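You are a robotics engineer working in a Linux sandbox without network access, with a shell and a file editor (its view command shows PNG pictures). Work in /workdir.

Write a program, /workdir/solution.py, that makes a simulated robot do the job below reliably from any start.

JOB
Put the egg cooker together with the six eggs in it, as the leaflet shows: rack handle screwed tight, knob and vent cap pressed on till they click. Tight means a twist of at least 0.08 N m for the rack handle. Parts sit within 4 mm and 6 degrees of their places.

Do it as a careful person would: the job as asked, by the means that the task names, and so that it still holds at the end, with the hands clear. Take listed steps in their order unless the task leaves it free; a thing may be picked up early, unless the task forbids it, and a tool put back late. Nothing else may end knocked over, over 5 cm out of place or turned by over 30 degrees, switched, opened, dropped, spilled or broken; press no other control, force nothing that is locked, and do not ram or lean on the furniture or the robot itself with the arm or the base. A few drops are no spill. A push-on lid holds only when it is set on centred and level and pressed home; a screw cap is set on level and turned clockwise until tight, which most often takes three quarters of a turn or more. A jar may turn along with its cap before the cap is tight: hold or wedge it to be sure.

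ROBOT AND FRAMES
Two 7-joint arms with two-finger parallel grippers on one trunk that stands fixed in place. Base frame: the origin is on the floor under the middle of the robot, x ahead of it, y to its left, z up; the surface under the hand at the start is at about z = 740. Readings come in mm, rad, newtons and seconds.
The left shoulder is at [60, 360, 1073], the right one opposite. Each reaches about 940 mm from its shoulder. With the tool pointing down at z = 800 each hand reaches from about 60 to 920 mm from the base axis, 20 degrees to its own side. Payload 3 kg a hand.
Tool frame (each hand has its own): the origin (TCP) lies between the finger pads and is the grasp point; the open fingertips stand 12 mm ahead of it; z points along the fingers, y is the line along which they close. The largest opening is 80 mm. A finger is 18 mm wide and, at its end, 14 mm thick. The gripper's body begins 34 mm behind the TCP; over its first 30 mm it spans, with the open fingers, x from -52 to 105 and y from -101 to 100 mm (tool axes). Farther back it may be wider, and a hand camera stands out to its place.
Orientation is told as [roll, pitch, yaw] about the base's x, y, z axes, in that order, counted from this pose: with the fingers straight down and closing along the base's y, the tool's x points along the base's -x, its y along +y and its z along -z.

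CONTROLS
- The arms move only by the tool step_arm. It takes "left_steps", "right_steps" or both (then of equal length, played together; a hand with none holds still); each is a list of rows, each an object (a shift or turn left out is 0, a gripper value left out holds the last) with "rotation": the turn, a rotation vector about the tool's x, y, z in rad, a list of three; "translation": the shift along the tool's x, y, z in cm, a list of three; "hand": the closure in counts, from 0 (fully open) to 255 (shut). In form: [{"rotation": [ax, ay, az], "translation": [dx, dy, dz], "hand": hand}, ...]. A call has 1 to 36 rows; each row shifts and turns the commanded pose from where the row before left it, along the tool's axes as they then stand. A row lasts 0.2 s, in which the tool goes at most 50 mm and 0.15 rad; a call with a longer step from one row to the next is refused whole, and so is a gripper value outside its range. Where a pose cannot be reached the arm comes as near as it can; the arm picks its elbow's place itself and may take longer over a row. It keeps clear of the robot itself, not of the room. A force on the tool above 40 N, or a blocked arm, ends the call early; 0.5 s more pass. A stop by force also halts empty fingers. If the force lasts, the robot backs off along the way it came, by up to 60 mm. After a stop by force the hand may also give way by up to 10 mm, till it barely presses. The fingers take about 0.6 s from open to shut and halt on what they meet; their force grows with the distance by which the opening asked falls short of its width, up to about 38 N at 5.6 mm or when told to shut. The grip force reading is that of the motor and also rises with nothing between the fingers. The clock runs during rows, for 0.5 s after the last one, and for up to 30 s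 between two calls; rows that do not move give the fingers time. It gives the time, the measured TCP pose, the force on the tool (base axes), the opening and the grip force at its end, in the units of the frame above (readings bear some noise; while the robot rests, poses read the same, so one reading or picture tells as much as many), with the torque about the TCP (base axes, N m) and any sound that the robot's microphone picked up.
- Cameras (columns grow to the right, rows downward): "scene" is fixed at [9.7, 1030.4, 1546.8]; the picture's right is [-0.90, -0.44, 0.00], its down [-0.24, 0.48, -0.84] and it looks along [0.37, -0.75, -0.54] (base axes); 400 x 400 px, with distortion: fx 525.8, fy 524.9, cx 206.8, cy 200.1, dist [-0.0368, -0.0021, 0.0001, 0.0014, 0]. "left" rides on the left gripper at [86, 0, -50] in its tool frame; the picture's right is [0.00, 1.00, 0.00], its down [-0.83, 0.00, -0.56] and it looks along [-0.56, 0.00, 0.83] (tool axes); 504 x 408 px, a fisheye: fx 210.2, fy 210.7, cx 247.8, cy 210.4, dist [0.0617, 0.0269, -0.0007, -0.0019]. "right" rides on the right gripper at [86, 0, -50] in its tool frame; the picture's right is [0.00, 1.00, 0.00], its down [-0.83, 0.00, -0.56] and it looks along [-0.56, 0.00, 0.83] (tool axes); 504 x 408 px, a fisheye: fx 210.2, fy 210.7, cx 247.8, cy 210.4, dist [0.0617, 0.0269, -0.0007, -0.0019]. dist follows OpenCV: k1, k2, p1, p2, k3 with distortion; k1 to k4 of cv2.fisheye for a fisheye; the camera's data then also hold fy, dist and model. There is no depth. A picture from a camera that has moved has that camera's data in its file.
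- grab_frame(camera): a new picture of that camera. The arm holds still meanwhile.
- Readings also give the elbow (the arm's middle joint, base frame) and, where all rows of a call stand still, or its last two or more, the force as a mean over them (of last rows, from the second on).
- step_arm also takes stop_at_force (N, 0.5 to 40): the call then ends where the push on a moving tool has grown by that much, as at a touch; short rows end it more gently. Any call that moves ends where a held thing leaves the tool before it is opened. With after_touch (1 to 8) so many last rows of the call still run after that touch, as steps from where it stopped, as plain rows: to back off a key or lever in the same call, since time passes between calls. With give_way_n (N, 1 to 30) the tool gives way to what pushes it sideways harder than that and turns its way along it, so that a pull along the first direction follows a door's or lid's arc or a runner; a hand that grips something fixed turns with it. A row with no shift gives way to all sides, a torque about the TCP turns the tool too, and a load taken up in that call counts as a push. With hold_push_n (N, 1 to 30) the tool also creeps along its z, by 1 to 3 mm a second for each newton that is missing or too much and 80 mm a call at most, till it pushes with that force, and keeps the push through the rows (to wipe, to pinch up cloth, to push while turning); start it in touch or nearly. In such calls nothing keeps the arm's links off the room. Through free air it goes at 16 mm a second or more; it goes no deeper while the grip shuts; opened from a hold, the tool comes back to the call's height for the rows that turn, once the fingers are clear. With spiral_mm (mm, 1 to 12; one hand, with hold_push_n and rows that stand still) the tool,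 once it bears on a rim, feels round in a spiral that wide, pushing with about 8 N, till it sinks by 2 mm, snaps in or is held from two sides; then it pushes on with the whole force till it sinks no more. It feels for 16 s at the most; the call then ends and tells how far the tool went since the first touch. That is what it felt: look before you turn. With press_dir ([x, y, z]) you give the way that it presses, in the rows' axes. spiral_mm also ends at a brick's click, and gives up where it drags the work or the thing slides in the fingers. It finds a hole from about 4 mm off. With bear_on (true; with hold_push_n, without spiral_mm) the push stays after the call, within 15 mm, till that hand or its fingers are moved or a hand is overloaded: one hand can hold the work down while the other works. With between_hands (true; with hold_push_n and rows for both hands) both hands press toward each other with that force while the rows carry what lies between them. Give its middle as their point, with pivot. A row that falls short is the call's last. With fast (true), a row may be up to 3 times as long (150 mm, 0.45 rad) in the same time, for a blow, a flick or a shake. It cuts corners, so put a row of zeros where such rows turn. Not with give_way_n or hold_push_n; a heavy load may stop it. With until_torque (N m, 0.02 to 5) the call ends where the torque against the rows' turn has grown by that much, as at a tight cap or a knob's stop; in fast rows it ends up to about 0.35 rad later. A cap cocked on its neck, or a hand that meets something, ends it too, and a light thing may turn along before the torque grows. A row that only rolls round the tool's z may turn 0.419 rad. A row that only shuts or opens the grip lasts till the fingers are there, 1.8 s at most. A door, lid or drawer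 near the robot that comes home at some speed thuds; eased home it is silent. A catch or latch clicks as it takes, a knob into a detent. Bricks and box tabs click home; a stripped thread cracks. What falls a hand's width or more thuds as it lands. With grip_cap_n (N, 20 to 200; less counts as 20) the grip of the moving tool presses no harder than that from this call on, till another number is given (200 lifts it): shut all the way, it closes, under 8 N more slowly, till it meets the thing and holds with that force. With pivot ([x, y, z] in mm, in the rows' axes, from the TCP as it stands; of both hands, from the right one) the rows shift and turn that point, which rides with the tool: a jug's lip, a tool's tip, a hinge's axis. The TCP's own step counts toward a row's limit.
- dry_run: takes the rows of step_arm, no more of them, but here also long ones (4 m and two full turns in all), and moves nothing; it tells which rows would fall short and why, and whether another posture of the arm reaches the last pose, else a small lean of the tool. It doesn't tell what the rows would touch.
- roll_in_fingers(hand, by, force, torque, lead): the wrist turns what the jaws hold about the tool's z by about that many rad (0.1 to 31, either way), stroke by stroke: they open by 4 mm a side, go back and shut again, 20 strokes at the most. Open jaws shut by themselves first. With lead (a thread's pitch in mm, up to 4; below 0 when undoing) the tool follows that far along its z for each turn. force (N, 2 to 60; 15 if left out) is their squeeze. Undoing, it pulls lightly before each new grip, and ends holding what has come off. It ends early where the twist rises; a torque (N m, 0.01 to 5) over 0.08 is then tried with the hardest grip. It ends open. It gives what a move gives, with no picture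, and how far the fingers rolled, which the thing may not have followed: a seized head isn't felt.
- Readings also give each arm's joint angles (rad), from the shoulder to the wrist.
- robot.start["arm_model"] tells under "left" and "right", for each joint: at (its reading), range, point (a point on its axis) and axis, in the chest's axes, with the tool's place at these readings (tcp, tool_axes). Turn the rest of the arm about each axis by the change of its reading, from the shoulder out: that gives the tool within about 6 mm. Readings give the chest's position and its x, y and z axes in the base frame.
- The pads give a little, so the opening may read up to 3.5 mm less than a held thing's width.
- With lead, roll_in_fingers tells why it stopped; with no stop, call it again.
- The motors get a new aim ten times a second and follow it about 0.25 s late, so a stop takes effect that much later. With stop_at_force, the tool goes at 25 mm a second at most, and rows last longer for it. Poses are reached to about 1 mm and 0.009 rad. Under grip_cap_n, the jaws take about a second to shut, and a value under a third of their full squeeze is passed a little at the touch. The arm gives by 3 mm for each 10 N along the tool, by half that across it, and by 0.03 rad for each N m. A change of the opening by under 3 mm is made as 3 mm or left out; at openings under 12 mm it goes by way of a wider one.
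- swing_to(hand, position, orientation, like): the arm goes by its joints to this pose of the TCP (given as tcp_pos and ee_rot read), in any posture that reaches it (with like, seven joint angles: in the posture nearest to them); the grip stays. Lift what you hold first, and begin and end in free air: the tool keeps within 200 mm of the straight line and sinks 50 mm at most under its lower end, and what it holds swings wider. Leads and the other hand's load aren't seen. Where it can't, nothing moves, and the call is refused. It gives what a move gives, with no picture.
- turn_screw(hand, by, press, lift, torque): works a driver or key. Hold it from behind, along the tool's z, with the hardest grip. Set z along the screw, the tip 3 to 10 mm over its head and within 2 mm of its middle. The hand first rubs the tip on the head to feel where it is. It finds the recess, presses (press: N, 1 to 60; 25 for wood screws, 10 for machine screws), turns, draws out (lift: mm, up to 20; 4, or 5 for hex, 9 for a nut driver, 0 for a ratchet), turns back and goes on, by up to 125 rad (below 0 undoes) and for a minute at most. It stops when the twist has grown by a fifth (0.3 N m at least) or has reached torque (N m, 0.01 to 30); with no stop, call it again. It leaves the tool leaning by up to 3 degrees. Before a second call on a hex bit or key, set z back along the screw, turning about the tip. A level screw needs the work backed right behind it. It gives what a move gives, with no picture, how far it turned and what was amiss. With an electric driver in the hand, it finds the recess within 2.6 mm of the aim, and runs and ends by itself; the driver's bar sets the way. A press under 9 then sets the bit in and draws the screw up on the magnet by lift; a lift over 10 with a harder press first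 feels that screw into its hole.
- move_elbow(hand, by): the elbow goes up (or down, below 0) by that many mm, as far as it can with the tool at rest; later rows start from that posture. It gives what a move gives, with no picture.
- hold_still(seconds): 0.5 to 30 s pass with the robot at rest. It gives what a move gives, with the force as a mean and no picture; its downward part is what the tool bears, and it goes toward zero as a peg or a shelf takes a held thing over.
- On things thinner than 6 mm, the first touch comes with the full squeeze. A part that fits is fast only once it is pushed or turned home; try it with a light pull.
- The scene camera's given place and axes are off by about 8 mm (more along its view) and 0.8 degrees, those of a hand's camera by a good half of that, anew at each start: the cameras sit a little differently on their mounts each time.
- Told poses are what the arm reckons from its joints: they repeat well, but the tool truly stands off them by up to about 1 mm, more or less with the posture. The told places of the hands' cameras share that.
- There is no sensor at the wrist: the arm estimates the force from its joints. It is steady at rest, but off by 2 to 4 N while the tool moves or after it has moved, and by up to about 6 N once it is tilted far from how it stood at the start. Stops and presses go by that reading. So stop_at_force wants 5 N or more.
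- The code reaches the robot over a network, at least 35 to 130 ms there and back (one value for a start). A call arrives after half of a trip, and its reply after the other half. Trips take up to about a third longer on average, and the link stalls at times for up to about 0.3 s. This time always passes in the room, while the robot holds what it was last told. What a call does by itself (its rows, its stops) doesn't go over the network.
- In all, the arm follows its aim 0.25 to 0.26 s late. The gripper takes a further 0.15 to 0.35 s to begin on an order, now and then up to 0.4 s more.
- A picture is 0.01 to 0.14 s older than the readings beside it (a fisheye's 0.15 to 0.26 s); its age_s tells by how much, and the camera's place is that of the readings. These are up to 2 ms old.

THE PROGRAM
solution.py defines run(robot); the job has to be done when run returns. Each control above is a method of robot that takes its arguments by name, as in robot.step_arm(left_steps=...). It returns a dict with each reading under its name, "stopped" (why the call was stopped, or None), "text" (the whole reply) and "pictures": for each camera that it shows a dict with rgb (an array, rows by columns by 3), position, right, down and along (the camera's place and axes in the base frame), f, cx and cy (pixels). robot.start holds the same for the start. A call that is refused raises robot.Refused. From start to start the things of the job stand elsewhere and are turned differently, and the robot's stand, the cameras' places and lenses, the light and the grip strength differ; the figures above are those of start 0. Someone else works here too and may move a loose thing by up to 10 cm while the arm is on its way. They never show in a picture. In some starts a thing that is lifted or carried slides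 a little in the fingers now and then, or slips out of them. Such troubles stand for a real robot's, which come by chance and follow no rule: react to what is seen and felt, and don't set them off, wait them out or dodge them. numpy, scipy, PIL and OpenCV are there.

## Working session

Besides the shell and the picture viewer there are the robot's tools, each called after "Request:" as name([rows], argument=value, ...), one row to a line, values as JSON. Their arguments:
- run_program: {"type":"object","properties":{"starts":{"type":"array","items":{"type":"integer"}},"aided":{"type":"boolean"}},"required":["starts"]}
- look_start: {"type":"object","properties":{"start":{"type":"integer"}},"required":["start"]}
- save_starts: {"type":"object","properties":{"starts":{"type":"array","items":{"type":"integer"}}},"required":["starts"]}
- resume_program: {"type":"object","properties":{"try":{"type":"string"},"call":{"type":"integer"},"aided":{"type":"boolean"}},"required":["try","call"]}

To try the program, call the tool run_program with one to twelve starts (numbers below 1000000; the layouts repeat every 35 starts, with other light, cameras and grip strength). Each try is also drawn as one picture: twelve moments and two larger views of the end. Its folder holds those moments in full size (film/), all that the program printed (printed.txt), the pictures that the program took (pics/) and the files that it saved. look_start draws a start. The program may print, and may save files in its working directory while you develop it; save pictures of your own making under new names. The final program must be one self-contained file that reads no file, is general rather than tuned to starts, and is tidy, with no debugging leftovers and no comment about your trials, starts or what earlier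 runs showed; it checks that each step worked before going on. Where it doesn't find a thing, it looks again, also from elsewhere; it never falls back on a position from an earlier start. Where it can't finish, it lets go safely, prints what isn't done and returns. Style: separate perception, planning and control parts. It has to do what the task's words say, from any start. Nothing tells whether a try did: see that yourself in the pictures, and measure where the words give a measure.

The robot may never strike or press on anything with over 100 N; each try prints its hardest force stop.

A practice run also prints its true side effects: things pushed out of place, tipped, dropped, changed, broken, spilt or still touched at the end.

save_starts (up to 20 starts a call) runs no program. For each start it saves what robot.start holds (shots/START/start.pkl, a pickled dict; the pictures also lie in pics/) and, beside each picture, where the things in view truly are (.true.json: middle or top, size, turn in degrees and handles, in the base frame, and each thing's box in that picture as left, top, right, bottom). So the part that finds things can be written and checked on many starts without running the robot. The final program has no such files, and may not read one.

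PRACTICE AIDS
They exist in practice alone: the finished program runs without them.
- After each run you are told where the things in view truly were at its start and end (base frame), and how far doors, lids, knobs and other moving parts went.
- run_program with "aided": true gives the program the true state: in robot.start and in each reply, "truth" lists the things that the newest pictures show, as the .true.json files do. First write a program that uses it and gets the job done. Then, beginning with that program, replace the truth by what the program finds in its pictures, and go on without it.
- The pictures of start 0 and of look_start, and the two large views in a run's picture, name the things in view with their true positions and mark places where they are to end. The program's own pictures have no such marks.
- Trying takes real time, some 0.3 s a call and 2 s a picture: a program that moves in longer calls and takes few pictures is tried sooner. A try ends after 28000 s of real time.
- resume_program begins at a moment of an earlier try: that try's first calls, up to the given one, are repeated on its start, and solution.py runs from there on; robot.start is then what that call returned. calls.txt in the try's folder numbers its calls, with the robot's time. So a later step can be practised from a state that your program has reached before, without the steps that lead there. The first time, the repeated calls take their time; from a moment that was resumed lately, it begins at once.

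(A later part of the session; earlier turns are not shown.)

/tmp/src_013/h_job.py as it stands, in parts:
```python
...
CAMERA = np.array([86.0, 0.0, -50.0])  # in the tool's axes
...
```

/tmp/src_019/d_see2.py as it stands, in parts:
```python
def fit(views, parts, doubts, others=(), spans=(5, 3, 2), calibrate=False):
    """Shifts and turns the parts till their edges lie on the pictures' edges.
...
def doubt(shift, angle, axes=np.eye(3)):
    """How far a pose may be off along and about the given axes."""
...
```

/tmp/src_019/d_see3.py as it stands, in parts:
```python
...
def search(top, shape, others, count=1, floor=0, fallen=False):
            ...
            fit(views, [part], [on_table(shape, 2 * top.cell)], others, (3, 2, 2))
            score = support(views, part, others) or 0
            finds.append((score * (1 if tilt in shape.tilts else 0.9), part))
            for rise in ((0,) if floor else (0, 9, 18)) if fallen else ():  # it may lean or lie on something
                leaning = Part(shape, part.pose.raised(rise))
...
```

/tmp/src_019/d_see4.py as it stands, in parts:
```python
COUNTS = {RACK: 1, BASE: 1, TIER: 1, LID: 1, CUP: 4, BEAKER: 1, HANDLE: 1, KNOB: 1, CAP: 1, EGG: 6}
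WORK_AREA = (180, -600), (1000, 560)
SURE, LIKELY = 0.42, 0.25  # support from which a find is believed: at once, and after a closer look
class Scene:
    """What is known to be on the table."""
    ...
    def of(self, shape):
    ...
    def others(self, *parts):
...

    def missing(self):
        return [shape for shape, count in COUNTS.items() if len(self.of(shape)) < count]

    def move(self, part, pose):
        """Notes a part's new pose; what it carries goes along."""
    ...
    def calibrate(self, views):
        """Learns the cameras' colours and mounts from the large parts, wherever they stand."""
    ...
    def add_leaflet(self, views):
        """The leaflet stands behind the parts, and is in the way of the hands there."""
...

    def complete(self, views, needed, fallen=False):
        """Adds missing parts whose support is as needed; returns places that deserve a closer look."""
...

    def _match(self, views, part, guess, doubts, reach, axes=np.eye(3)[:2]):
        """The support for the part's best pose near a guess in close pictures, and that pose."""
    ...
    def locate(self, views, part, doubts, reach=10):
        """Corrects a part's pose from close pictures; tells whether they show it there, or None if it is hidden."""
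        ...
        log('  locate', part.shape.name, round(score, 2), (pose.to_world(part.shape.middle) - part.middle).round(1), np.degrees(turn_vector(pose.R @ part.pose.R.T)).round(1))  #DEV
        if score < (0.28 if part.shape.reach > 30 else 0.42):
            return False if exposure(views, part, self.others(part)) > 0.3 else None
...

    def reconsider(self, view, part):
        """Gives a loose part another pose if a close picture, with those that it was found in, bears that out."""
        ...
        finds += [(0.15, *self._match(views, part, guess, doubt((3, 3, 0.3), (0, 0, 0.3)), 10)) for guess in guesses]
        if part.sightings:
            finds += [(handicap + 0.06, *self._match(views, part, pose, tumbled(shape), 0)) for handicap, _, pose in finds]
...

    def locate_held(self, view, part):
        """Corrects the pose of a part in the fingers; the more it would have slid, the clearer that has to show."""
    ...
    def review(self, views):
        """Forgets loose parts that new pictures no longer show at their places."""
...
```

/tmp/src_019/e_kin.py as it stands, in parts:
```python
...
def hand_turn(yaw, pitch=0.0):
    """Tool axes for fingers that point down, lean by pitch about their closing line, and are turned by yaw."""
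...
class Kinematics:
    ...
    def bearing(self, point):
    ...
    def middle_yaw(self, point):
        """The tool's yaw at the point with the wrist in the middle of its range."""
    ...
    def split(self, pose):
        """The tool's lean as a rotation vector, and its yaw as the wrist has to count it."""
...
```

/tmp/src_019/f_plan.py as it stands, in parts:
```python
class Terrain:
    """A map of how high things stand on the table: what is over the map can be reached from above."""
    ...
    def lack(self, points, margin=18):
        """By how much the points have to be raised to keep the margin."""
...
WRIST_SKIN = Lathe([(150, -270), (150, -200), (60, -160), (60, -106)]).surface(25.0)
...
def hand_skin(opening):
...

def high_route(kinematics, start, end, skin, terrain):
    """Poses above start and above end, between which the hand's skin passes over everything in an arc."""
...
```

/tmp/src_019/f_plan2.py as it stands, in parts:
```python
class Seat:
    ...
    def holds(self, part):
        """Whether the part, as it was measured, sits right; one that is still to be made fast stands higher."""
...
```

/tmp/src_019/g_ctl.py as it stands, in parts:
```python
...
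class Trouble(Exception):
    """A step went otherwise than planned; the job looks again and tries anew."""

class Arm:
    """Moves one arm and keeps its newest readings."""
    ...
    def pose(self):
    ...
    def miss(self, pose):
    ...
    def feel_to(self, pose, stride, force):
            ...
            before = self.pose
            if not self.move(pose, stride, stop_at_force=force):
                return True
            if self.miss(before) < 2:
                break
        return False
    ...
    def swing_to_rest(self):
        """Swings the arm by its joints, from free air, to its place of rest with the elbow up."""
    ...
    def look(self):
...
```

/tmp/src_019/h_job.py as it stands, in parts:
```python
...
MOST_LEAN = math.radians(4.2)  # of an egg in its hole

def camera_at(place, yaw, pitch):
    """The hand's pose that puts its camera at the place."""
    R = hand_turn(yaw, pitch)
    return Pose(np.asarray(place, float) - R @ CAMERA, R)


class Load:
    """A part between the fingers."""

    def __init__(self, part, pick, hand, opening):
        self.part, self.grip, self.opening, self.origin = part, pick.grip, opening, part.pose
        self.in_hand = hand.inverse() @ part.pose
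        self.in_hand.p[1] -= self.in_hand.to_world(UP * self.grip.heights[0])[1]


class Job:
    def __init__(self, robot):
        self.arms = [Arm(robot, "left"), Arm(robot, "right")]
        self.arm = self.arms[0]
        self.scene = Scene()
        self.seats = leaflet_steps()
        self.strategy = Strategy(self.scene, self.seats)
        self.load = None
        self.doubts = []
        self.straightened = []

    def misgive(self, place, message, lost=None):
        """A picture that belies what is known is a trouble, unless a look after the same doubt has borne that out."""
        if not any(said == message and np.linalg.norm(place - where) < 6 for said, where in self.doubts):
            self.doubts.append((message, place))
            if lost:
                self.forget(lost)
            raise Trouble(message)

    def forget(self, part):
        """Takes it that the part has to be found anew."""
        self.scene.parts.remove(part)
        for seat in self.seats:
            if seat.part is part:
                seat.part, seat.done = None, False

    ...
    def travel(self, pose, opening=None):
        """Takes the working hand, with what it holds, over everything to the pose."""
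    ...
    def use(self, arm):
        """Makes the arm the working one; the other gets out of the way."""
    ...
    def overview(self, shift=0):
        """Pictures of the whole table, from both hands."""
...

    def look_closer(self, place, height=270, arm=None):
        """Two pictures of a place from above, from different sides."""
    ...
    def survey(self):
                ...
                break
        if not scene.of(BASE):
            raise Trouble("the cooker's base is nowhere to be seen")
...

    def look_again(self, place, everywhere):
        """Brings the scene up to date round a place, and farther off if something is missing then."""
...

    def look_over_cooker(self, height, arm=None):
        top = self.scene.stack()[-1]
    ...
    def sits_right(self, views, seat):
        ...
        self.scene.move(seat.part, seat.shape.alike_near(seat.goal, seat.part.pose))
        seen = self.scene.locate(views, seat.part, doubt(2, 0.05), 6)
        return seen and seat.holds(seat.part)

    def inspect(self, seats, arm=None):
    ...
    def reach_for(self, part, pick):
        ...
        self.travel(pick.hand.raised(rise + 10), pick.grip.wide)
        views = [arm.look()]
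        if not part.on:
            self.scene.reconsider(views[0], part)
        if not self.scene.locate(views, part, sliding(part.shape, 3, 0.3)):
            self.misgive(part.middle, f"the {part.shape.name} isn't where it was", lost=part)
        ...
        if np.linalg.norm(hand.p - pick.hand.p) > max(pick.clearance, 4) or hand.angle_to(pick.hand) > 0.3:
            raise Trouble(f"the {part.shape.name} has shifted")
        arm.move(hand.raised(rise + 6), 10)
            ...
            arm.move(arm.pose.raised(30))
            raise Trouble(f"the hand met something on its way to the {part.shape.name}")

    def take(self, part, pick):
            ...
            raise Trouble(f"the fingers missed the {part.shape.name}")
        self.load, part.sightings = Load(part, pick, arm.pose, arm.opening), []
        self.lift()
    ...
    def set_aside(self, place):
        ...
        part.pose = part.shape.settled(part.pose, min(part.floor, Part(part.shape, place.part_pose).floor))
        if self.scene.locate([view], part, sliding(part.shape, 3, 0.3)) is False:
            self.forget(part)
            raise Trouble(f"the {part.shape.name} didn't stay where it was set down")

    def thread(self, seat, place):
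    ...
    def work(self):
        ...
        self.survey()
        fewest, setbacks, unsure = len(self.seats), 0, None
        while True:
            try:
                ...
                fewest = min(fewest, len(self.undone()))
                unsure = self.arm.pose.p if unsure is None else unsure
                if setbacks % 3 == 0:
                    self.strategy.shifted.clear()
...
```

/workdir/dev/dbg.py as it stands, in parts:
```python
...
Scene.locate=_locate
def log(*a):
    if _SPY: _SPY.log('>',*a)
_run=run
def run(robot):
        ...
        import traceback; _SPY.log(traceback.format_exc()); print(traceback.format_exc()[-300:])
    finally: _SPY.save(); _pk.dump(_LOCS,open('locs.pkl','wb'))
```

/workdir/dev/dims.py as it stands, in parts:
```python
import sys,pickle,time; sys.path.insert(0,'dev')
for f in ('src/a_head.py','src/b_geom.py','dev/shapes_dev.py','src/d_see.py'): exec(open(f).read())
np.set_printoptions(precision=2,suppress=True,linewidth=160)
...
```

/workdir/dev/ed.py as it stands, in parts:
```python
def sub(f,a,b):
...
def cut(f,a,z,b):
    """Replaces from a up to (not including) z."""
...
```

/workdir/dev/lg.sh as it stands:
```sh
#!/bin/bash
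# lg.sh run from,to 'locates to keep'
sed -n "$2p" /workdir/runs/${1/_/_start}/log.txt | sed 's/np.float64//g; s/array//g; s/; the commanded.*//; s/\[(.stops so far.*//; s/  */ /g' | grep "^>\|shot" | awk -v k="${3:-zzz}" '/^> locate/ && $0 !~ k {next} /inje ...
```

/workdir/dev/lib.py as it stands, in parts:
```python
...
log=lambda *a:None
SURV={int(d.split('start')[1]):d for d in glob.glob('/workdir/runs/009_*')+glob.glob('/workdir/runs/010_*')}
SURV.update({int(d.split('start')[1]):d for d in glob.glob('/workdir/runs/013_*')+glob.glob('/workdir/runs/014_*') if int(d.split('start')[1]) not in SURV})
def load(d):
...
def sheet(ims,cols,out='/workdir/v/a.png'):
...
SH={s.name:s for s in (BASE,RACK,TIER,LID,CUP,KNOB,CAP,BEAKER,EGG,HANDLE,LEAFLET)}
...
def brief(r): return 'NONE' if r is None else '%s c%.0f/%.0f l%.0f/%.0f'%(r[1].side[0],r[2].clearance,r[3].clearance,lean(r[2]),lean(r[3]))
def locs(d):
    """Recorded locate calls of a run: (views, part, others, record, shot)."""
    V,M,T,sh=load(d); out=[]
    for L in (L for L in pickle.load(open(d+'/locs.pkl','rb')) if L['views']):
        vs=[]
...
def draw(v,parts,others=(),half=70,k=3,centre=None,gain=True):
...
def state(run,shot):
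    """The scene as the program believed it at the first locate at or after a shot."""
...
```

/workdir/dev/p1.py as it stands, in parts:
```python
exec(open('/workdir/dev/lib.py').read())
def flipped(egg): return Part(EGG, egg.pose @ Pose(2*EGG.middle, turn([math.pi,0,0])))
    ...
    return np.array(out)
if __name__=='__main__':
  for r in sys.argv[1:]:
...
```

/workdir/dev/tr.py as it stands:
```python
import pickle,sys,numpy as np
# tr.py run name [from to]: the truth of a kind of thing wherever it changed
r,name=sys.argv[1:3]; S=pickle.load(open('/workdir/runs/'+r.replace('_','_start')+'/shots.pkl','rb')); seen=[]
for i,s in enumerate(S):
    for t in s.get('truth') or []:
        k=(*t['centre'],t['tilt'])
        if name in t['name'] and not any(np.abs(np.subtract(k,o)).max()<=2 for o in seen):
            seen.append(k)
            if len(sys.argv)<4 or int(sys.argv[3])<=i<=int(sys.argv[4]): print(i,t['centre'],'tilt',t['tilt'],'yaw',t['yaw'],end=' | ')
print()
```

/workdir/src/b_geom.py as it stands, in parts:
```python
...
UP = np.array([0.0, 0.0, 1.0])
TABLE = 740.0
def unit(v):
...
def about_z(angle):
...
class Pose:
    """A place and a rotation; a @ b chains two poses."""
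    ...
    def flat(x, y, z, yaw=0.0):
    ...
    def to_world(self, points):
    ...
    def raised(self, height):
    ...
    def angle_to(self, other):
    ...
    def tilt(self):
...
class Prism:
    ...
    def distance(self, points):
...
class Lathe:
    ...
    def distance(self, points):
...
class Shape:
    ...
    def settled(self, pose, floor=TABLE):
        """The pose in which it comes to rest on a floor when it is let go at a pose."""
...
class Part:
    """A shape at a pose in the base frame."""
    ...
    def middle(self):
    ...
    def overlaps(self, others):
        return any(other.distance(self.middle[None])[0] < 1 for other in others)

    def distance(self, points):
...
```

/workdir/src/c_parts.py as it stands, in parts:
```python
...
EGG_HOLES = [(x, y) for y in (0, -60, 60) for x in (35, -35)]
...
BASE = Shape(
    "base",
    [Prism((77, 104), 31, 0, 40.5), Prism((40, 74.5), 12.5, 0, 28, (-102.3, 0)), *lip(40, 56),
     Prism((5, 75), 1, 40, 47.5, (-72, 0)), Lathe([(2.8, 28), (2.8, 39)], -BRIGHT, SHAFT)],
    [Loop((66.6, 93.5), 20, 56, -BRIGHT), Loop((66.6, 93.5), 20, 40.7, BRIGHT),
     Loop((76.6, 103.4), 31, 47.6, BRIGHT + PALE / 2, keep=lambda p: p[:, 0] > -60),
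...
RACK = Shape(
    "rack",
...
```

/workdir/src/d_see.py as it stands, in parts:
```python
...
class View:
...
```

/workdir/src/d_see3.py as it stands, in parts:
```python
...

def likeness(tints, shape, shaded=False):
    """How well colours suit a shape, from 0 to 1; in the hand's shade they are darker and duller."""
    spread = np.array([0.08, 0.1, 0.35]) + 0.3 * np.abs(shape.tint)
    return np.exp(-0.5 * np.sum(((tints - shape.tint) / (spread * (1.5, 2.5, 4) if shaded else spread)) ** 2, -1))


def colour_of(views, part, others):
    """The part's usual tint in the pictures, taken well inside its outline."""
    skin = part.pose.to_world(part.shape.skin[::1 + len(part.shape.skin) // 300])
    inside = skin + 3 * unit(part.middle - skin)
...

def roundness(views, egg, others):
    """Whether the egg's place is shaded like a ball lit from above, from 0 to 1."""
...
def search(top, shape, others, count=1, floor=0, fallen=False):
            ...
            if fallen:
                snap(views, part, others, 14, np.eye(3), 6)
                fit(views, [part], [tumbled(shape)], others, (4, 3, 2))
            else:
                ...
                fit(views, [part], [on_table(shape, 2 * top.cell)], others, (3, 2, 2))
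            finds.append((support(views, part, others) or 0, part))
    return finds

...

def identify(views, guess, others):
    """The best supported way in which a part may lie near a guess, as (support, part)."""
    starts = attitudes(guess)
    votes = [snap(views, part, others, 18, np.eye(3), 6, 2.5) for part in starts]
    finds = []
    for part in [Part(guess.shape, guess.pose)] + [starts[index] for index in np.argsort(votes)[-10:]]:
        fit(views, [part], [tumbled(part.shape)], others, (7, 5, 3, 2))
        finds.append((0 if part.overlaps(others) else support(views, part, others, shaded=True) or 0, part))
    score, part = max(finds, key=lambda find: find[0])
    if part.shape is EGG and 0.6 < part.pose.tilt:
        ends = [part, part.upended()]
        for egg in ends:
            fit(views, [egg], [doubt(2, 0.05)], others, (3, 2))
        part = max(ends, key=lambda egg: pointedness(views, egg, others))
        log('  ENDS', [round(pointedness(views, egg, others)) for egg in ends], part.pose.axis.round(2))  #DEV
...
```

```bash
cd /workdir; cat > /tmp/e2.py <<'E'
exec(open('/workdir/dev/ed.py').read())
sub('d_see3.py','''                snap(views, part, others, 14, np.eye(3), 6)
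''','''                part.pose = pose.raised(6)
                snap(views, part, others, 14, np.eye(3), 6)
''')
cut('d_see3.py','def identify(',"    if part.shape is EGG and 0.6",'''def identify(views, guess, others):
    """The best supported way in which a part may lie near a guess, as (support, part)."""
    def fitted(part, doubts, spans):
        fit(views, [part], [doubts], others, spans)
        return 0 if part.overlaps(others) else support(views, part, others, shaded=True) or 0, part

    shape, starts = guess.shape, attitudes(guess)
    votes = [snap(views, part, others, 18, np.eye(3), 6, 2.5) for part in starts]
    starts = [Part(shape, guess.pose)] + [starts[index] for index in np.argsort(votes)[-10:]]
    score, part = max((fitted(part, tumbled(shape), (7, 5, 3, 2)) for part in starts), key=lambda find: find[0])
    resting = fitted(Part(shape, shape.settled(part.pose)), sliding(shape, 2, 0.5), (3, 2))
    if resting[0] > score - 0.03 and resting[1].pose.angle_to(part.pose) < 0.12:
        score, part = resting
''')
cut('d_see4.py','    def complete(','    def _match','''    def complete(self, views, needed):
        """Adds missing parts that rest on the table with the needed support; returns places for a closer look."""
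        top, hints = TopView(views, *WORK_AREA, 2.5), []
        for shape in self.missing():
            wanted = self.lacks(shape)
            for score, part in best_finds(search(top, shape, self.parts, wanted), self.parts)[:wanted]:
                log('find', shape.name, round(score, 2), part.middle.round(1), round(part.pose.tilt, 2))  #DEV
                if score > needed:
                    self.parts.append(part)
                elif score > 0.1:
                    hints.append(part.middle)
        return hints

    def guesses(self, views, shape, place):
        """Where a shape that was lost near a place may lie, on the table or on a large part; the likeliest first."""
        finds = search(TopView(views, *WORK_AREA, 2.5), shape, self.parts, self.lacks(shape), fallen=True)
        for carrier in self.parts:
            if carrier.shape.decks and any(view.sees(carrier.middle[None])[0] for view in views):
                top = TopView(views, carrier.pose.p[:2] - 170, carrier.pose.p[:2] + 170, 2.5)
                for deck in carrier.shape.decks:
                    floor = carrier.pose.p[2] + deck - TABLE
                    finds += [(score, part) for score, part in search(top, shape, self.parts, -1, floor, fallen=True)
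                              if carrier.distance(np.array([[*part.middle[:2], carrier.pose.p[2] + 8]]))[0] < 0]
        finds = [(score * (1 + math.exp(-np.linalg.norm((part.middle - place)[:2]) / 100)), part)
                 for score, part in finds if score > 0.08]
        log('guesses', shape.name, [(round(s, 2), p.middle.round(), round(np.degrees(p.pose.tilt))) for s, p in best_finds(finds, self.parts)[:4]])  #DEV
        return [part for _, part in best_finds(finds, self.parts)]

''')
sub('d_see4.py','''    def missing(self):
        return [shape for shape, count in COUNTS.items() if len(self.of(shape)) < count]
''','''    def lacks(self, shape):
        return COUNTS[shape] - len(self.of(shape))

    def missing(self):
        return [shape for shape in COUNTS if self.lacks(shape) > 0]
''')
cut('d_see4.py','    def reconsider(','    def locate_held','')
sub('d_see4.py','part.shape.reach > 30','part.shape.reach > 35')
E
python3 /tmp/e2.py
cat > dev/p2.py <<'E'
exec(open('/workdir/dev/lib.py').read())
# p2.py run:shots:shape:px,py:true ...   guesses + identify on recorded pictures
def views_of(run,idx):
    d='/workdir/runs/'+run.replace('_','_start'); V,M,T,sh=load(d); L=pickle.load(open(d+'/locs.pkl','rb'))
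    for l in L:
        for i,e,t in l['views']: M[sh[i]['cam']].error=e; M[sh[i]['cam']].table_tint=t
    for i in idx: V[i].clear=V[i]._clear_pixels()
    l=next(l for l in L[::-1] if l['views'] and l['views'][-1][0]<=max(idx))
    return [V[i] for i in idx],[Part(SH[n],Pose(p,R)) for n,p,R in l['parts']],sh
if __name__=='__main__':
  log=lambda *a:print('   ',*a); ims=[]
  for a in sys.argv[1:]:
    run,idx,name,true=a.split(':'); idx=list(eval(idx+',')); true=np.array(eval(true),float); S=globals()[name]
    vs,P,sh=views_of(run,idx); sc=Scene(); sc.parts=[p for p in P if not(p.shape is S and (COUNTS[S]==1 or np.linalg.norm(p.middle-true)<25))]
    t=time.time(); G=sc.guesses(vs,S,true+(20,20,0)); print(a,'%.0fs'%(time.time()-t))
    for g in G[:2]:
        t=time.time(); s,p=identify(vs,g,sc.parts); print('  id',round(s,2),p.middle.round(),round(np.degrees(p.pose.tilt)),'%.0fs'%(time.time()-t))
        if g is G[0]: ims+=[draw(v,[p],sc.parts,half=50 if S.reach<50 else 100,k=2 if S.reach<50 else 1) for v in vs[:2]]
  sheet(ims,6)
E
dev/lg.sh 019_3 70,110 | head -12; dev/lg.sh 019_2 440,520 cup | head -20;  dev/lg.sh 019_5 195,230 | head; dev/lg.sh 019_6 60,90 | head -8; dev/lg.sh 019_6 350,400 | head -12
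```

```text
 INJECT water beaker [ 483. -103. 809.] fall 36 None
[14][15] find water beaker 0.2 [ 500.5 -100.9 773. ] 0.0
[16][17] find water beaker 0.21 [650.2 132.3 795.2] 0.09
[18][19][20][21][22][23][24] INJECT poaching cup [538. 10. 905.] fall 149 None
[69][70] locate poaching cup 0.47 [-0.2 -2.2 0. ] [ 0. 0. -0.]
 find poaching cup 0.19 [767.5 -35.7 775.9] 0.94
[71][72] find poaching cup 0.2 [569.2 13.1 878.8] 0.0
[73][74][75][76][77][78][79][80][81][82] locate poaching cup 0.57 [-1. -1. 0.] [ 0. 0. -0.]
 locate poaching cup 0.48 [1.1 0.3 0. ] [ 0. 0. -0.1]
 find poaching cup 0.31 [568.2 12.2 878.8] 0.0
[83][84] find poaching cup 0.26 [568.2 12.9 878.8] 0.0
 plan poaching cup seat right 20.5 [(4.5, ([568., 13., 900.]), 0, 13), (4.5, ([502., 9., 900.]), 0, 13)]
[85] RECONSIDERED poaching cup 0 0.37 0.37 [-0. 0.3 1.3] 0
 locate poaching cup 0.32 [ 0.3 0.1 -0.1] [ 0. 0. -0.]
[86] held poaching cup [0.22 0.13 0.04] [0. 0. 0.] [0. 0. 0.]
 touch 1.7
[87] locate poaching cup 0.19 [0.5 0.7 0.3] [0.4 0.7 0. ]
 SEATED poaching cup False [ 0.1 -0. 1.7] 0.3 q3 0.564
[88] TROUBLE stopped in row 5 (right hand): the held thing left the tool
[41][42] find rack 0.22 [509.4 57.6 795.3] 0.29
[43][44] find rack 0.26 [506.3 116.2 784.6] 0.35
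 plan rack seat right 26.1 [(18.0, ([504., 118., 793.]), 20, -27), (18.0, ([581., -60., 814.]), 0, -30)]
[45][46][47] RECONSIDERED rack 0 0.37 0.37 [-0.1 0.2 0.2] 20
 INJECT timer knob [669. -31. 812.] fall 63 None
[14][15] find timer knob 0.51 [682.3 -43.8 789. ] 0.0
[16][17][18][19][20] INJECT egg [564. 186. 794.] fall 26 None
[57][58] find egg 0.57 [561.9 136.6 765.8] 0.0
 plan egg seat left 25.9 [(12.0, ([562., 137., 771.]), 0, -70), (12.0, ([667., -35., 821.]), 1, -89)]
[59] RECONSIDERED egg 0.06 0.66 0.56 [-0.2 0.3 2. ] 13
[60] held egg [0.46 0.37 0.39] [-1.1 -0.4 -1.2] [-0.1 -0.2 -0. ]
 touch 10.3
[61] held egg [0.47 0.37 0.23] [-0.6 0.1 0.4] [ 0.2 -0.2 0. ]
 touch 10.0
 pressed False [-2.9 2.5 7.4]
[62] held egg [0.29 0.34 0.31] [-2.7 0.1 1.9] [-0. -0.1 -0. ]
```

```bash
cd /workdir; OMP_NUM_THREADS=1 python3 dev/p2.py 019_3:14,15:BEAKER:493,-97,773 019_2:69,70:CUP:564,15,884 019_5:41,42:RACK:507,59,800 019_6:57,58:EGG:555,156,761 019_6:14,15:KNOB:682,-44,789 2>&1 | sed 's/array//g; s/np.float64//g' | cut -c1-250; dev/lg.sh 019_0 40,70 | head -8
```

```text
    guesses water beaker [((0.9), ([493., -97., 774.]), 42), ((0.48), ([479.,  38., 800.]), 178), ((0.43), ([ 457., -182.,  788.]), 136), ((0.38), ([ 474., -182.,  781.]), 178)]
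019_3:14,15:BEAKER:493,-97,773 40s
  id 0.6 [493. -97. 774.] 42 3s
  id 0.46 [479.  37. 801.] 178 2s
    guesses poaching cup [((0.53), ([565.,  14., 885.]), 35), ((0.44), ([810., -52., 749.]), 160), ((0.16), ([497., 105., 900.]), 58)]
019_2:69,70:CUP:564,15,884 42s
  id 0.53 [565.  14. 885.] 35 3s
  id 0.49 [808. -47. 750.] 158 3s
    guesses rack [((0.33), ([510.,  -1., 812.]), 13), ((0.3), ([508., 115., 786.]), 8), ((0.17), ([517.,   1., 804.]), 5)]
019_5:41,42:RACK:507,59,800 8s
  id 0.33 [508.   1. 816.] 21 3s
  id 0.37 [506. 116. 785.] 21 3s
    guesses egg [((1.09), ([561., 140., 773.]), 16)]
019_6:57,58:EGG:555,156,761 5s
      ENDS [-38, 35] [ 0.32  0.58 -0.75]
  id 0.68 [564. 139. 763.] 138 2s
    guesses timer knob [((1.09), ([682., -45., 793.]), 7), ((0.65), ([520., -45., 772.]), 33), ((0.34), ([ 534., -222.,  759.]), 47), ((0.21), ([526., -42., 788.]), 95)]
019_6:14,15:KNOB:682,-44,789 7s
  id 0.74 [682. -45. 794.] 7 2s
  id 0.76 [520. -45. 772.] 33 2s
 INJECT timer knob [389. -28. 813.] fall 63 None
[11][12] find timer knob 0.54 [357.5 -39.5 789. ] 0.0
 plan timer knob seat right 26.6 [(12.0, ([357., -39., 797.]), 0, 43), (12.0, ([370., -22., 786.]), 0, 20)]
[13] RECONSIDERED timer knob 0 0.52 0.52 [-0.3 0.3 -0.2] 0
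 TROUBLE the fingers missed the timer knob
```

```bash
cd /workdir; python3 dev/crop.py 60 2 5 019_3:14:479,37,801 019_3:15:479,37,801 019_6:14:520,-45,772 019_6:15:520,-45,772 019_2:69:808,-47,750 019_6:57:560,145,761 019_6:58:560,145,761 019_6:14:682,-45,793 019_5:41:507,59,800 019_5:42:507,59,800; python3 dev/tr.py 019_6 egg 55 62; python3 dev/tr.py 019_5 'egg rack' 20 47
```

```text
57 [561.0, 136.0, 764.0] tilt 133 yaw -24.0 | 60 [672.0, -44.0, 837.0] tilt 142 yaw -44.0 | 62 [655.0, 20.0, 815.0] tilt 6 yaw 63.0 | 62 [672.0, -43.0, 837.0] tilt 138 yaw -45.0 | 
22 [511.0, 57.0, 800.0] tilt 21 yaw -92.0 | 41 [507.0, 59.0, 800.0] tilt 20 yaw -89.0 | 
```

View /workdir/v/a.png

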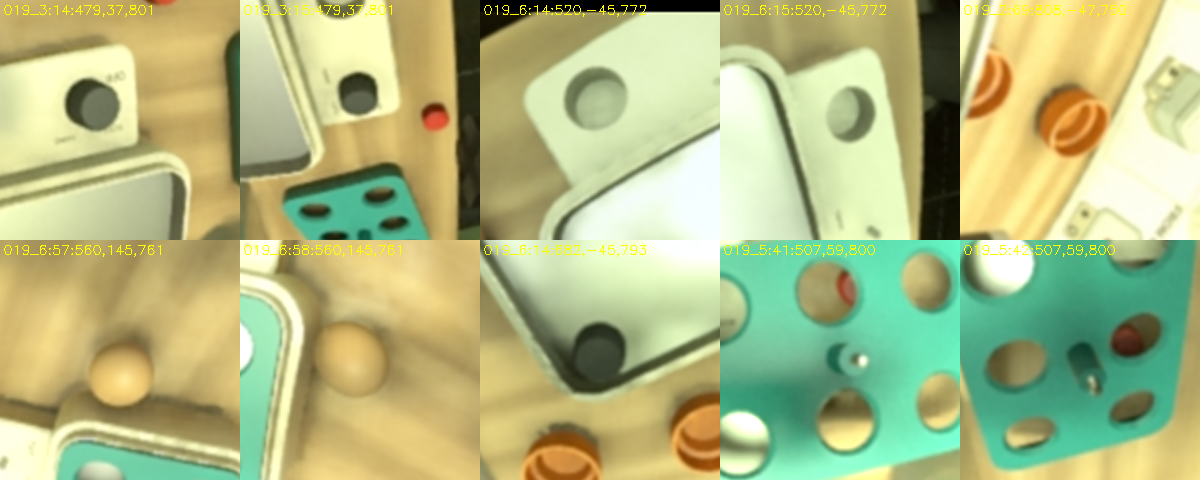

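```bash
cd /workdir; cat > /tmp/e3.py <<'E'
exec(open('/workdir/dev/ed.py').read())
sub('b_geom.py','''        return any(other.distance(self.middle[None])[0] < 1 for other in others)
''','''        return any(a.distance(b.middle[None])[0] < 1 for other in others for a, b in ((other, self), (self, other)))
''')
cut('d_see3.py','def likeness(','def colour_of','''def likeness(tints, shape, shaded=False):
    """How well colours suit a shape, from 0 to 1; in the hand's shade they are darker and duller."""
    offset = (tints - shape.tint) / (np.array([0.08, 0.1, 0.35]) + 0.3 * np.abs(shape.tint))
    if shaded:
        offset = offset / (1.5, 2.5, 4 if offset[2] < 0 else 1.2)
    return np.exp(-0.5 * np.sum(offset ** 2, -1))


''')
sub('d_see3.py','def roundness(','''def novelty(views, part, others):
    """From 1 where the part's edges in the pictures are its own, to 0 where they are mostly those of the others."""
    own, total = 0, 1e-6
    for view in views:
        match = EdgeMatch(view, part, others, 2.5)
        if match.count:
            weights = match.weights(1.5)
            total += weights.sum()
            for other in others:
                if other.distance(part.middle[None])[0] < part.shape.reach + 60:
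                    known = EdgeMatch(view, other, [o for o in others if o is not other], 2.5)
                    if known.count:
                        gaps = match.found[:, None] - known.found
                        same = ((np.linalg.norm(gaps, axis=2) < 5) & (np.abs(np.sum(gaps * known.across, 2)) < 1.5)
                                & (np.abs(match.across @ known.across.T) > 0.85) & (known.strength > 0.05))
                        weights = weights * ~same.any(1)
            own += weights.sum()
    return np.clip((own / total - 0.2) / 0.4, 0, 1)


def roundness(''')
sub('d_see3.py','''            finds.append((support(views, part, others) or 0, part))
''','''            score = support(views, part, others) or 0
            finds.append((score * novelty(views, part, others) if fallen and score > 0.1 else score, part))
''')
cut('d_see3.py','def identify(',"    resting = fitted",'''def identify(views, guess, others):
    """The best supported way in which a part may lie near a guess, as (support, part)."""
    def fitted(part, doubts, spans):
        fit(views, [part], [doubts], others, spans)
        score = 0 if part.overlaps(others) else support(views, part, others, shaded=True) or 0
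        return score and score * novelty(views, part, others), part

    def best(starts):
        return max((fitted(part, tumbled(shape), (7, 5, 3, 2)) for part in starts), key=lambda find: find[0])

    shape, starts = guess.shape, attitudes(guess)
    votes = [snap(views, part, others, 18, np.eye(3), 6, 2.5) for part in starts]
    score, part = best([Part(shape, guess.pose)] + [starts[index] for index in np.argsort(votes)[-10:]])
    if shape is RACK:  # its rows of holes look alike
        score, part = best(Part(shape, part.pose @ Pose([0, y, 0])) for _, y in EGG_HOLES[::2])
''')
sub('d_see4.py','''            if carrier.shape.decks and any(view.sees(carrier.middle[None])[0] for view in views):
                top = TopView(views, carrier.pose.p[:2] - 170''','''            if carrier.shape.decks and any(unit(view.camera.p - carrier.middle)[2] > 0.65 for view in views):
                top = TopView(views, carrier.pose.p[:2] - 170''')
E
python3 /tmp/e3.py;  OMP_NUM_THREADS=1 python3 dev/p2.py 019_3:14,15:BEAKER:493,-97,773 019_5:41,42:RACK:507,59,800  019_6:14,15:KNOB:682,-44,789 019_0:11,12,13:KNOB:357,-39,777 2>&1 | sed 's/array//g; s/np.float64//g' | cut -c1-250
```

```text
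    guesses water beaker [((0.9), ([493., -97., 774.]), 42), ((0.43), ([ 457., -182.,  788.]), 136), ((0.38), ([ 474., -182.,  781.]), 178), ((0.36), ([ 529., -120.,  781.]), 174)]
019_3:14,15:BEAKER:493,-97,773 29s
  id 0.6 [493. -97. 774.] 42 3s
  id 0.36 [ 457. -181.  790.] 138 3s
    guesses rack [((0.33), ([510.,  -1., 812.]), 13), ((0.3), ([508., 115., 786.]), 8)]
019_5:41,42:RACK:507,59,800 8s
  id 0.6 [507.  59. 800.] 21 5s
  id 0.6 [507.  59. 800.] 21 5s
    guesses timer knob [((1.09), ([682., -45., 793.]), 7), ((0.34), ([ 534., -222.,  759.]), 47), ((0.17), ([ 603., -201.,  752.]), 119), ((0.15), ([ 569., -138.,  751.]), 161)]
019_6:14,15:KNOB:682,-44,789 13s
  id 0.74 [682. -45. 794.] 7 2s
  id 0.39 [ 538. -220.  763.] 54 1s
    guesses timer knob [((1.32), ([357., -39., 778.]), 177), ((0.25), ([396., -26., 797.]), 90), ((0.24), ([272.,  -7., 757.]), 53), ((0.22), ([279.,  34., 751.]), 45)]
019_0:11,12,13:KNOB:357,-39,777 9s
  id 0.79 [357. -39. 778.] 177 3s
  id 0.24 [390. -25. 794.] 44 3s
```

```bash
cd /workdir; cat > /tmp/e4.py <<'E'
exec(open('/workdir/dev/ed.py').read())
cut('h_job.py','def camera_at(','class Load:','')
sub('f_plan.py','def high_route(','''def camera_at(place, yaw, pitch):
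    """The hand's pose that puts its camera at the place."""
    R = hand_turn(yaw, pitch)
    return Pose(np.asarray(place, float) - R @ CAMERA, R)


def lookouts(kinematics, terrain, place, height):
    """Poses of the hand for two pictures of a place, from different sides and that high over the table."""
    poses = []
    for side in (-0.8, 0.8):
        yaw = kinematics.bearing(place) + side
        for back in range(80, 320, 30):
            pose = camera_at(place * (1, 1, 0) + UP * (TABLE + height) - about_z(yaw)[:, 0] * back, yaw, 0.1)
            pose = pose.raised(max(0, 25 + terrain.lack(pose.to_world(hand_skin(80)))))
            if kinematics.reach(pose) is not None:
                poses.append(pose)
                break
    return poses


def close_ups(kinematics, terrain, part):
    """Poses of the hand for four close pictures of a part: from above, and from sides as far apart as may be."""
    middle, reach = part.middle, part.shape.reach
    skin, options = np.concatenate([hand_skin(80), WRIST_SKIN]), []
    for side, back in itertools.product((-2, -1, 0, 1, 2), (0.1, 0.5, 0.9)):
        yaw = kinematics.middle_yaw(middle) + side
        pose = camera_at(middle + (85 + reach) * (UP - back * about_z(yaw)[:, 0]), yaw, 0)
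        pose = pose.raised(max(0, terrain.lack(pose.to_world(skin))))
        if kinematics.reach(pose) is not None:
            eye = pose.to_world(CAMERA)
            hidden = terrain.lack(np.linspace(middle + reach * unit(eye - middle), eye, 20), 0) > 0
            options.append((pose, unit(eye - middle), hidden + np.linalg.norm(eye - middle) / 500 + abs(side) / 50))
    chosen = []
    while options and len(chosen) < 4:
        gains = [min((np.linalg.norm(ray - other) for _, other, _ in chosen), default=ray[2]) - cost
                 for _, ray, cost in options]
        chosen.append(options.pop(np.argmax(gains)))
    return sorted((pose for pose, _, _ in chosen), key=lambda pose: kinematics.split(pose)[1])


def high_route(''')
cut('h_job.py','    def look_closer(','        if not scene.of(BASE)','''    def look_at(self, place, plan, preferred=None):
        """Pictures of a place from the poses that a plan gives for an arm, taken by the handier arm."""
        def merit(arm):
            effort = abs(np.linalg.norm((place - arm.kinematics.shoulder)[:2]) - 450)
            return 1000 * len(poses[arm]) + 500 * (arm is preferred) + 100 * (arm is self.arm) - effort

        poses, views = {arm: plan(arm.kinematics) for arm in self.arms}, []
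        self.use(max(self.arms, key=merit))
        for pose in poses[self.arm]:
            self.travel(pose, 80)
            views.append(self.arm.look())
        return views

    def look_closer(self, place, height=270, arm=None):
        terrain = Terrain(self.scene.parts)
        return self.look_at(place, lambda kinematics: lookouts(kinematics, terrain, place, height), arm)

    def examine(self, guess):
        """Looks at a part from all round; gives the best supported way in which it may lie, as (support, part)."""
        others = self.scene.others(guess)
        terrain = Terrain(others)
        views = self.look_at(guess.middle, lambda kinematics: close_ups(kinematics, terrain, guess))
        score, part = identify(views, guess, others)
        log('EXAMINED', guess.shape.name, round(score, 2), guess.middle.round(), part.middle.round(1), round(np.degrees(part.pose.tilt)), (views, guess, others))  #DEV
        return score, part

    def survey(self):
        """Finds all parts, and learns the cameras' mounts and where the table is free."""
        scene, views = self.scene, []
        for shift in (0, 40):
            views += self.overview(shift)
            scene.calibrate(views)
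            if scene.parts:
                scene.add_leaflet(views)
                hints = scene.complete(views, SURE)
                views += [view for hint in hints for view in self.look_closer(hint)]
                if hints:
                    scene.complete(views, LIKELY)
            if not scene.missing():
                break
''')
cut('h_job.py','    def look_again(','    def look_over_cooker','''    def adopt(self, part):
        """Notes a part that has been found again; it may have come to sit in its seat."""
        part.strayed = True
        self.scene.parts.append(part)
        for seat in self.seats:
            if seat.shape is part.shape and not seat.part and seat.on.part and not seat.fastens:
                if seat.holds(part) and part.pose.tilt < MOST_LEAN:
                    seat.part, seat.done, part.on = part, True, seat.on.part

    def find_missing(self, views, place, doubtful):
        """Examines the places where the pictures suggest missing parts; finds that aren't plain go to doubtful."""
        scene = self.scene
        for shape in scene.missing():
            for guess in scene.guesses(views, shape, place)[:scene.lacks(shape) + 2]:
                examined = [part for _, part in doubtful if part.shape is shape]
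                if scene.lacks(shape) and not guess.overlaps(scene.parts + examined):
                    score, part = self.examine(guess)
                    if score > shape.plain:
                        self.adopt(part)
                    else:
                        doubtful.append((score, part))

    def look_again(self, place, everywhere):
        """Brings the scene up to date round a place, and farther off if something is missing then."""
        self.arm.move(self.arm.pose.raised(max(0, TABLE + 280 - self.arm.pose.p[2])))
        if self.arm.shortfalls:
            self.arm.swing_to_rest()
        doubtful = []
        for look in (lambda: self.look_closer(place), self.overview):
            views = look()
            self.scene.review(views)
            self.find_missing(views, place, doubtful)
            if not self.scene.missing() and not everywhere:
                break
        for score, part in best_finds(doubtful, self.scene.parts):
            if self.scene.lacks(part.shape) and score > 0.7 * part.shape.plain:
                self.adopt(part)

''')
sub('h_job.py','''        seen = self.scene.locate(views, seat.part, doubt(2, 0.05), 6)
        return seen and seat.holds(seat.part)
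''','''        seen = self.scene.locate(views, seat.part, doubt(2, 0.05), 6)
        return seen and seat.holds(seat.part) and not self.scene.lies_otherwise(views, seat.part)
''')
sub('d_see4.py','    def locate_held(','''    def lies_otherwise(self, views, part):
        """Whether pictures that leave a doubt about the part's pose show it plainly at a different tilt."""
        score = support(views, part, self.others(part), shaded=True) or 0
        if score > part.shape.plain:
            return False
        better, found = identify(views, part, self.others(part))
        log('  OTHERWISE', part.shape.name, round(score, 2), round(better, 2), round(np.degrees(found.pose.tilt)))  #DEV
        return better > max(part.shape.plain, score + 0.1) and abs(found.pose.tilt - part.pose.tilt) > 0.2

    def locate_held(''')
sub('h_job.py','''        views = [arm.look()]
        if not part.on:
            self.scene.reconsider(views[0], part)
        if not self.scene.locate(views, part, sliding(part.shape, 3, 0.3)):''','''        if not self.scene.locate([arm.look()], part, sliding(part.shape, 3, 0.3)):''')
sub('h_job.py','''            raise Trouble(f"the {part.shape.name} has shifted")''','''            raise Shift(f"the {part.shape.name} has shifted")''')
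sub('h_job.py','''            raise Trouble(f"the hand met something on its way to the {part.shape.name}")''','''            raise Trouble(f"the hand didn't get round the {part.shape.name}")''')
sub('h_job.py','self.load, part.sightings = Load(part, pick, arm.pose, arm.opening), []','self.load, part.strayed = Load(part, pick, arm.pose, arm.opening), False')
sub('h_job.py','if part.sightings:','if part.strayed:')
sub('h_job.py','''        if self.scene.locate([view], part, sliding(part.shape, 3, 0.3)) is False:
            self.forget(part)
            raise Trouble(f"the {part.shape.name} didn't stay where it was set down")
''','''        if part.shape is EGG or self.scene.locate([view], part, sliding(part.shape, 3, 0.3)) is False:
            score, found = self.examine(part)
            if score < 0.8 * part.shape.plain:
                self.forget(part)
                raise Trouble(f"the {part.shape.name} didn't stay where it was set down")
            part.pose = found.pose
''')
sub('h_job.py','''        fewest, setbacks, unsure = len(self.seats), 0, None
''','''        fewest, setbacks = len(self.seats), 0
        unsure = self.seats[0].part.middle if self.scene.missing() else None
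''')
sub('h_job.py','''                unsure = self.arm.pose.p if unsure is None else unsure
''','''                if unsure is None and not isinstance(trouble, Shift):
                    unsure = self.arm.pose.p
''')
sub('g_ctl.py','class Arm:','''class Shift(Trouble):
    """A part was seen a little off its known place; it is enough to plan anew."""


class Arm:''')
sub('g_ctl.py','''            if not self.move(pose, stride, stop_at_force=force):
                return True
''','''            if not self.move(pose, stride, stop_at_force=force):
                self.shortfalls += self.miss(pose) > 3
                return self.miss(pose) <= 3
''')
E
python3 /tmp/e4.py; python3 - <<'E'
s=open('/workdir/dev/dbg.py').read()
s=s.replace("""def log(*a):
""","""_EXAM=[]
def log(*a):
    if a[0]=='EXAMINED':
        vs,g,o=a[-1]; a=a[:-1]
        _EXAM.append(dict(views=[(v.idx,v.mount.error.copy(),v.mount.table_tint.copy()) for v in vs],parts=[(p.shape.name,p.pose.p,p.pose.R) for p in [g]+o],i=0,out=a))
""").replace("_pk.dump(_LOCS,open('locs.pkl','wb'))","_pk.dump(_LOCS,open('locs.pkl','wb')); _pk.dump(_EXAM,open('exam.pkl','wb'))")
open('/workdir/dev/dbg.py','w').write(s)
s=open('/workdir/dev/lib.py').read()
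s=s.replace("def locs(d):","def locs(d,f='locs'):").replace("(L for L in pickle.load(open(d+'/locs.pkl','rb')) if L['views'])","(L for L in pickle.load(open(d+'/'+f+'.pkl','rb')) if L['views'])")
open('/workdir/dev/lib.py','w').write(s)
E
cat dev/q4.py
```

```text
exec(open('/workdir/dev/lib.py').read())
def br(m): return 'NONE' if m is None else '%s c%.1f/%.1f l%.0f/%.0f'%(m.arm.side[0],m.pick.clearance,m.place.clearance,lean(m.pick),lean(m.place))
# every round part in every fallen pose, at its turn
s=int(sys.argv[1])
for S in (KNOB,BEAKER,CAP):
  for tilt in S.all_tilts[1:]:
    P,bare,cl,arms,steps=world(s); sc=Scene(); sc.parts=P; sc.table=bare; sc.clutter=cl; t0=time.time(); o=[]
    seats=leaflet_steps(); seats[0].part=sc.of(BASE)[0]; st=Strategy(sc,seats)
    last=max(i for i,x in enumerate(seats) if x.shape is S)
    for x in seats[1:last]:
        p=[p for p in sc.loose() if p.shape is x.shape][0]; p.pose=x.goal; x.part=p; p.on=x.on.part
    p=[p for p in sc.loose() if p.shape is S][0]; p.pose=Pose.flat(*p.middle[:2],TABLE,1.0)@S.resting(tilt)
    if S is EGG: p.pose=next(Planner(p,sc.others(p),cl).open_spots(p.pose,bare))[0]
    while not seats[last].part and len(o)<4:
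        m=st.next_move({a:0 for a in arms})
        if m is None: o.append('STUCK'); break
        if m.seat: o.append('['+m.part.shape.name[-6:]+' '+br(m)+']'); m.part.pose=m.seat.goal; m.seat.part=m.part; m.part.on=m.seat.on.part
        else:
            q=Part(m.part.shape,m.place.part_pose); o.append('%s%s %s tilt%.0f drop%.0f;'%(m.part.shape.name[-6:],'E' if m.pick.grip.by_ends else '',br(m),np.degrees(q.pose.tilt),q.floor-TABLE)); m.part.pose=q.shape.settled(q.pose)
        if len(o)>5: break
    print(s,S.name,round(np.degrees(tilt)),'%.0fs'%(time.time()-t0),' '.join(o),flush=True)
```

```bash
cd /workdir; export OMP_NUM_THREADS=1; (python3 dev/q4.py 0; python3 dev/q4.py 5) > /tmp/a.txt 2>&1 & (python3 dev/q4.py 2; python3 dev/q4.py 9) > /tmp/b.txt 2>&1; wait; cat /tmp/a.txt /tmp/b.txt | cut -c1-220
cat > /tmp/cu.py <<'E'
exec(open('/workdir/dev/lib.py').read())
sc,seats,arms=state('019_2',60)
for xy in ((283,-251),(300,0),(400,300),(800,0),(850,-300),(640,10),(500,-500)):
    p=Part(EGG,Pose.flat(*xy,TABLE)@EGG.resting(1.5)); T=Terrain(sc.parts); t=time.time()
    for a in arms:
        P=close_ups(a.kinematics,T,p); print(xy,a.side,len(lookouts(a.kinematics,T,p.middle,270)),[tuple((q.to_world(CAMERA)-p.middle).round().astype(int).tolist()) for q in P],'%.1f'%(time.time()-t))
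E
python3 /tmp/cu.py
```

```text
0 timer knob 95 125s r knob r c9.0/18.0 l15/15 tilt95 drop0; r knob r c18.0/18.0 l5/5 tilt95 drop0; [beaker l c18.0/18.0 l0/0] [rack r c18.0/18.0 l0/0]
0 timer knob 180 92s [beaker l c18.0/18.0 l0/0] [rack r c18.0/18.0 l0/0] handleE r c9.0/18.0 l10/10 tilt79 drop0; [handle r c18.0/18.0 l1/80]
0 water beaker 86 28s [rack r c18.0/18.0 l0/0] [handle l c3.0/18.0 l10/80] [egg l c18.0/4.5 l10/10] [egg r c18.0/6.0 l20/20]
0 water beaker 180 37s [rack r c18.0/18.0 l0/0] [handle l c3.0/18.0 l10/80] [egg l c18.0/4.5 l10/10] [egg r c12.0/6.0 l20/20]
0 vent cap 90 0s [nt cap r c18.0/6.0 l50/40]
0 vent cap 180 20s STUCK
5 timer knob 95 46s r knob r c12.0/18.0 l5/5 tilt95 drop0; r knob l c18.0/6.0 l5/5 tilt95 drop0; [r knob l c6.0/6.0 l25/70]
5 timer knob 180 97s [beaker r c18.0/18.0 l0/0] [rack l c18.0/18.0 l0/0] [handle r c18.0/18.0 l1/80] [egg r c6.0/3.0 l10/10]
5 water beaker 86 10s beaker l c3.0/18.0 l14/14 tilt86 drop0; [beaker l c9.0/18.0 l6/80]
5 water beaker 180 43s [rack l c18.0/18.0 l0/0] egg r c6.0/18.0 l0/0 tilt0 drop0; egg r c6.0/18.0 l0/0 tilt0 drop0; [handle r c6.0/18.0 l29/50]
5 vent cap 90 20s STUCK
5 vent cap 180 21s STUCK
2 timer knob 95 74s [beaker l c18.0/18.0 l0/0] [rack l c18.0/18.0 l0/0] [handle r c12.0/18.0 l1/80] [egg r c18.0/4.5 l10/10]
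2 timer knob 180 82s [beaker l c18.0/18.0 l0/0] [rack l c18.0/18.0 l0/0] [handle r c12.0/18.0 l1/80] [egg r c18.0/4.5 l10/10]
2 water beaker 86 8s lid r c18.0/18.0 l0/0 tilt0 drop0; [beaker l c3.0/12.0 l11/90]
2 water beaker 180 33s [rack l c18.0/18.0 l0/0] [handle r c9.0/18.0 l10/80] [egg r c18.0/4.5 l10/10] [egg r c6.0/3.0 l10/10]
2 vent cap 90 1s [nt cap l c18.0/6.0 l50/40]
2 vent cap 180 21s STUCK
9 timer knob 95 56s ng cup r c9.0/18.0 l30/30 tilt0 drop0; ng cup l c12.0/18.0 l0/0 tilt0 drop0; [beaker r c18.0/18.0 l0/0] [rack l c18.0/18.0 l0/0]
9 timer knob 180 48s ng cup r c9.0/18.0 l30/30 tilt0 drop0; ng cup l c12.0/18.0 l0/0 tilt0 drop0; [beaker r c18.0/18.0 l0/0] [rack l c18.0/18.0 l0/0]
9 water beaker 86 28s ng cup r c9.0/18.0 l30/30 tilt0 drop0; ng cup l c12.0/18.0 l0/0 tilt0 drop0; [rack l c18.0/18.0 l0/0] [handle r c12.0/18.0 l9/70]
9 water beaker 180 27s ng cup r c9.0/18.0 l30/30 tilt0 drop0; ng cup l c12.0/18.0 l0/0 tilt0 drop0; [rack l c18.0/18.0 l0/0] [handle r c3.0/18.0 l10/80]
9 vent cap 90 0s [nt cap l c6.0/6.0 l50/40]
9 vent cap 180 20s STUCK
(283, -251) left 1 [(-11, 0, 113)] 0.0
(283, -251) right 0 [] 0.1
(300, 0) left 2 [(82, -60, 113), (2, 11, 113), (20, 100, 113), (-99, -23, 113)] 0.0
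(300, 0) right 2 [(-99, 23, 113), (20, -100, 113), (2, -11, 113), (82, 60, 113)] 0.1
(400, 300) left 2 [(100, 18, 113), (-6, 9, 113), (-58, 83, 113), (-52, -88, 113)] 0.0
(400, 300) right 2 [(-101, 12, 113), (3, -11, 113), (31, -97, 113), (75, 69, 113)] 0.1
(800, 0) left 2 [(11, -1, 113), (56, -5, 113)] 0.0
(800, 0) right 2 [(11, 1, 113), (56, 5, 113)] 0.0
(850, -300) left 0 [] 0.0
(850, -300) right 2 [(-101, 14, 113), (-66, -77, 113), (29, -97, 113), (11, -3, 113)] 0.0
(640, 10) left 2 [(100, -19, 168), (70, 74, 221), (-24, 99, 221), (-3, 11, 162)] 0.0
(640, 10) right 2 [(-11, -4, 163), (-22, -99, 222), (72, -72, 222), (99, 21, 175)] 0.0
(500, -500) left 0 [] 0.0
(500, -500) right 2 [(-5, 102, 113), (-90, -47, 113), (-10, -5, 113), (80, -63, 113)] 0.1
```

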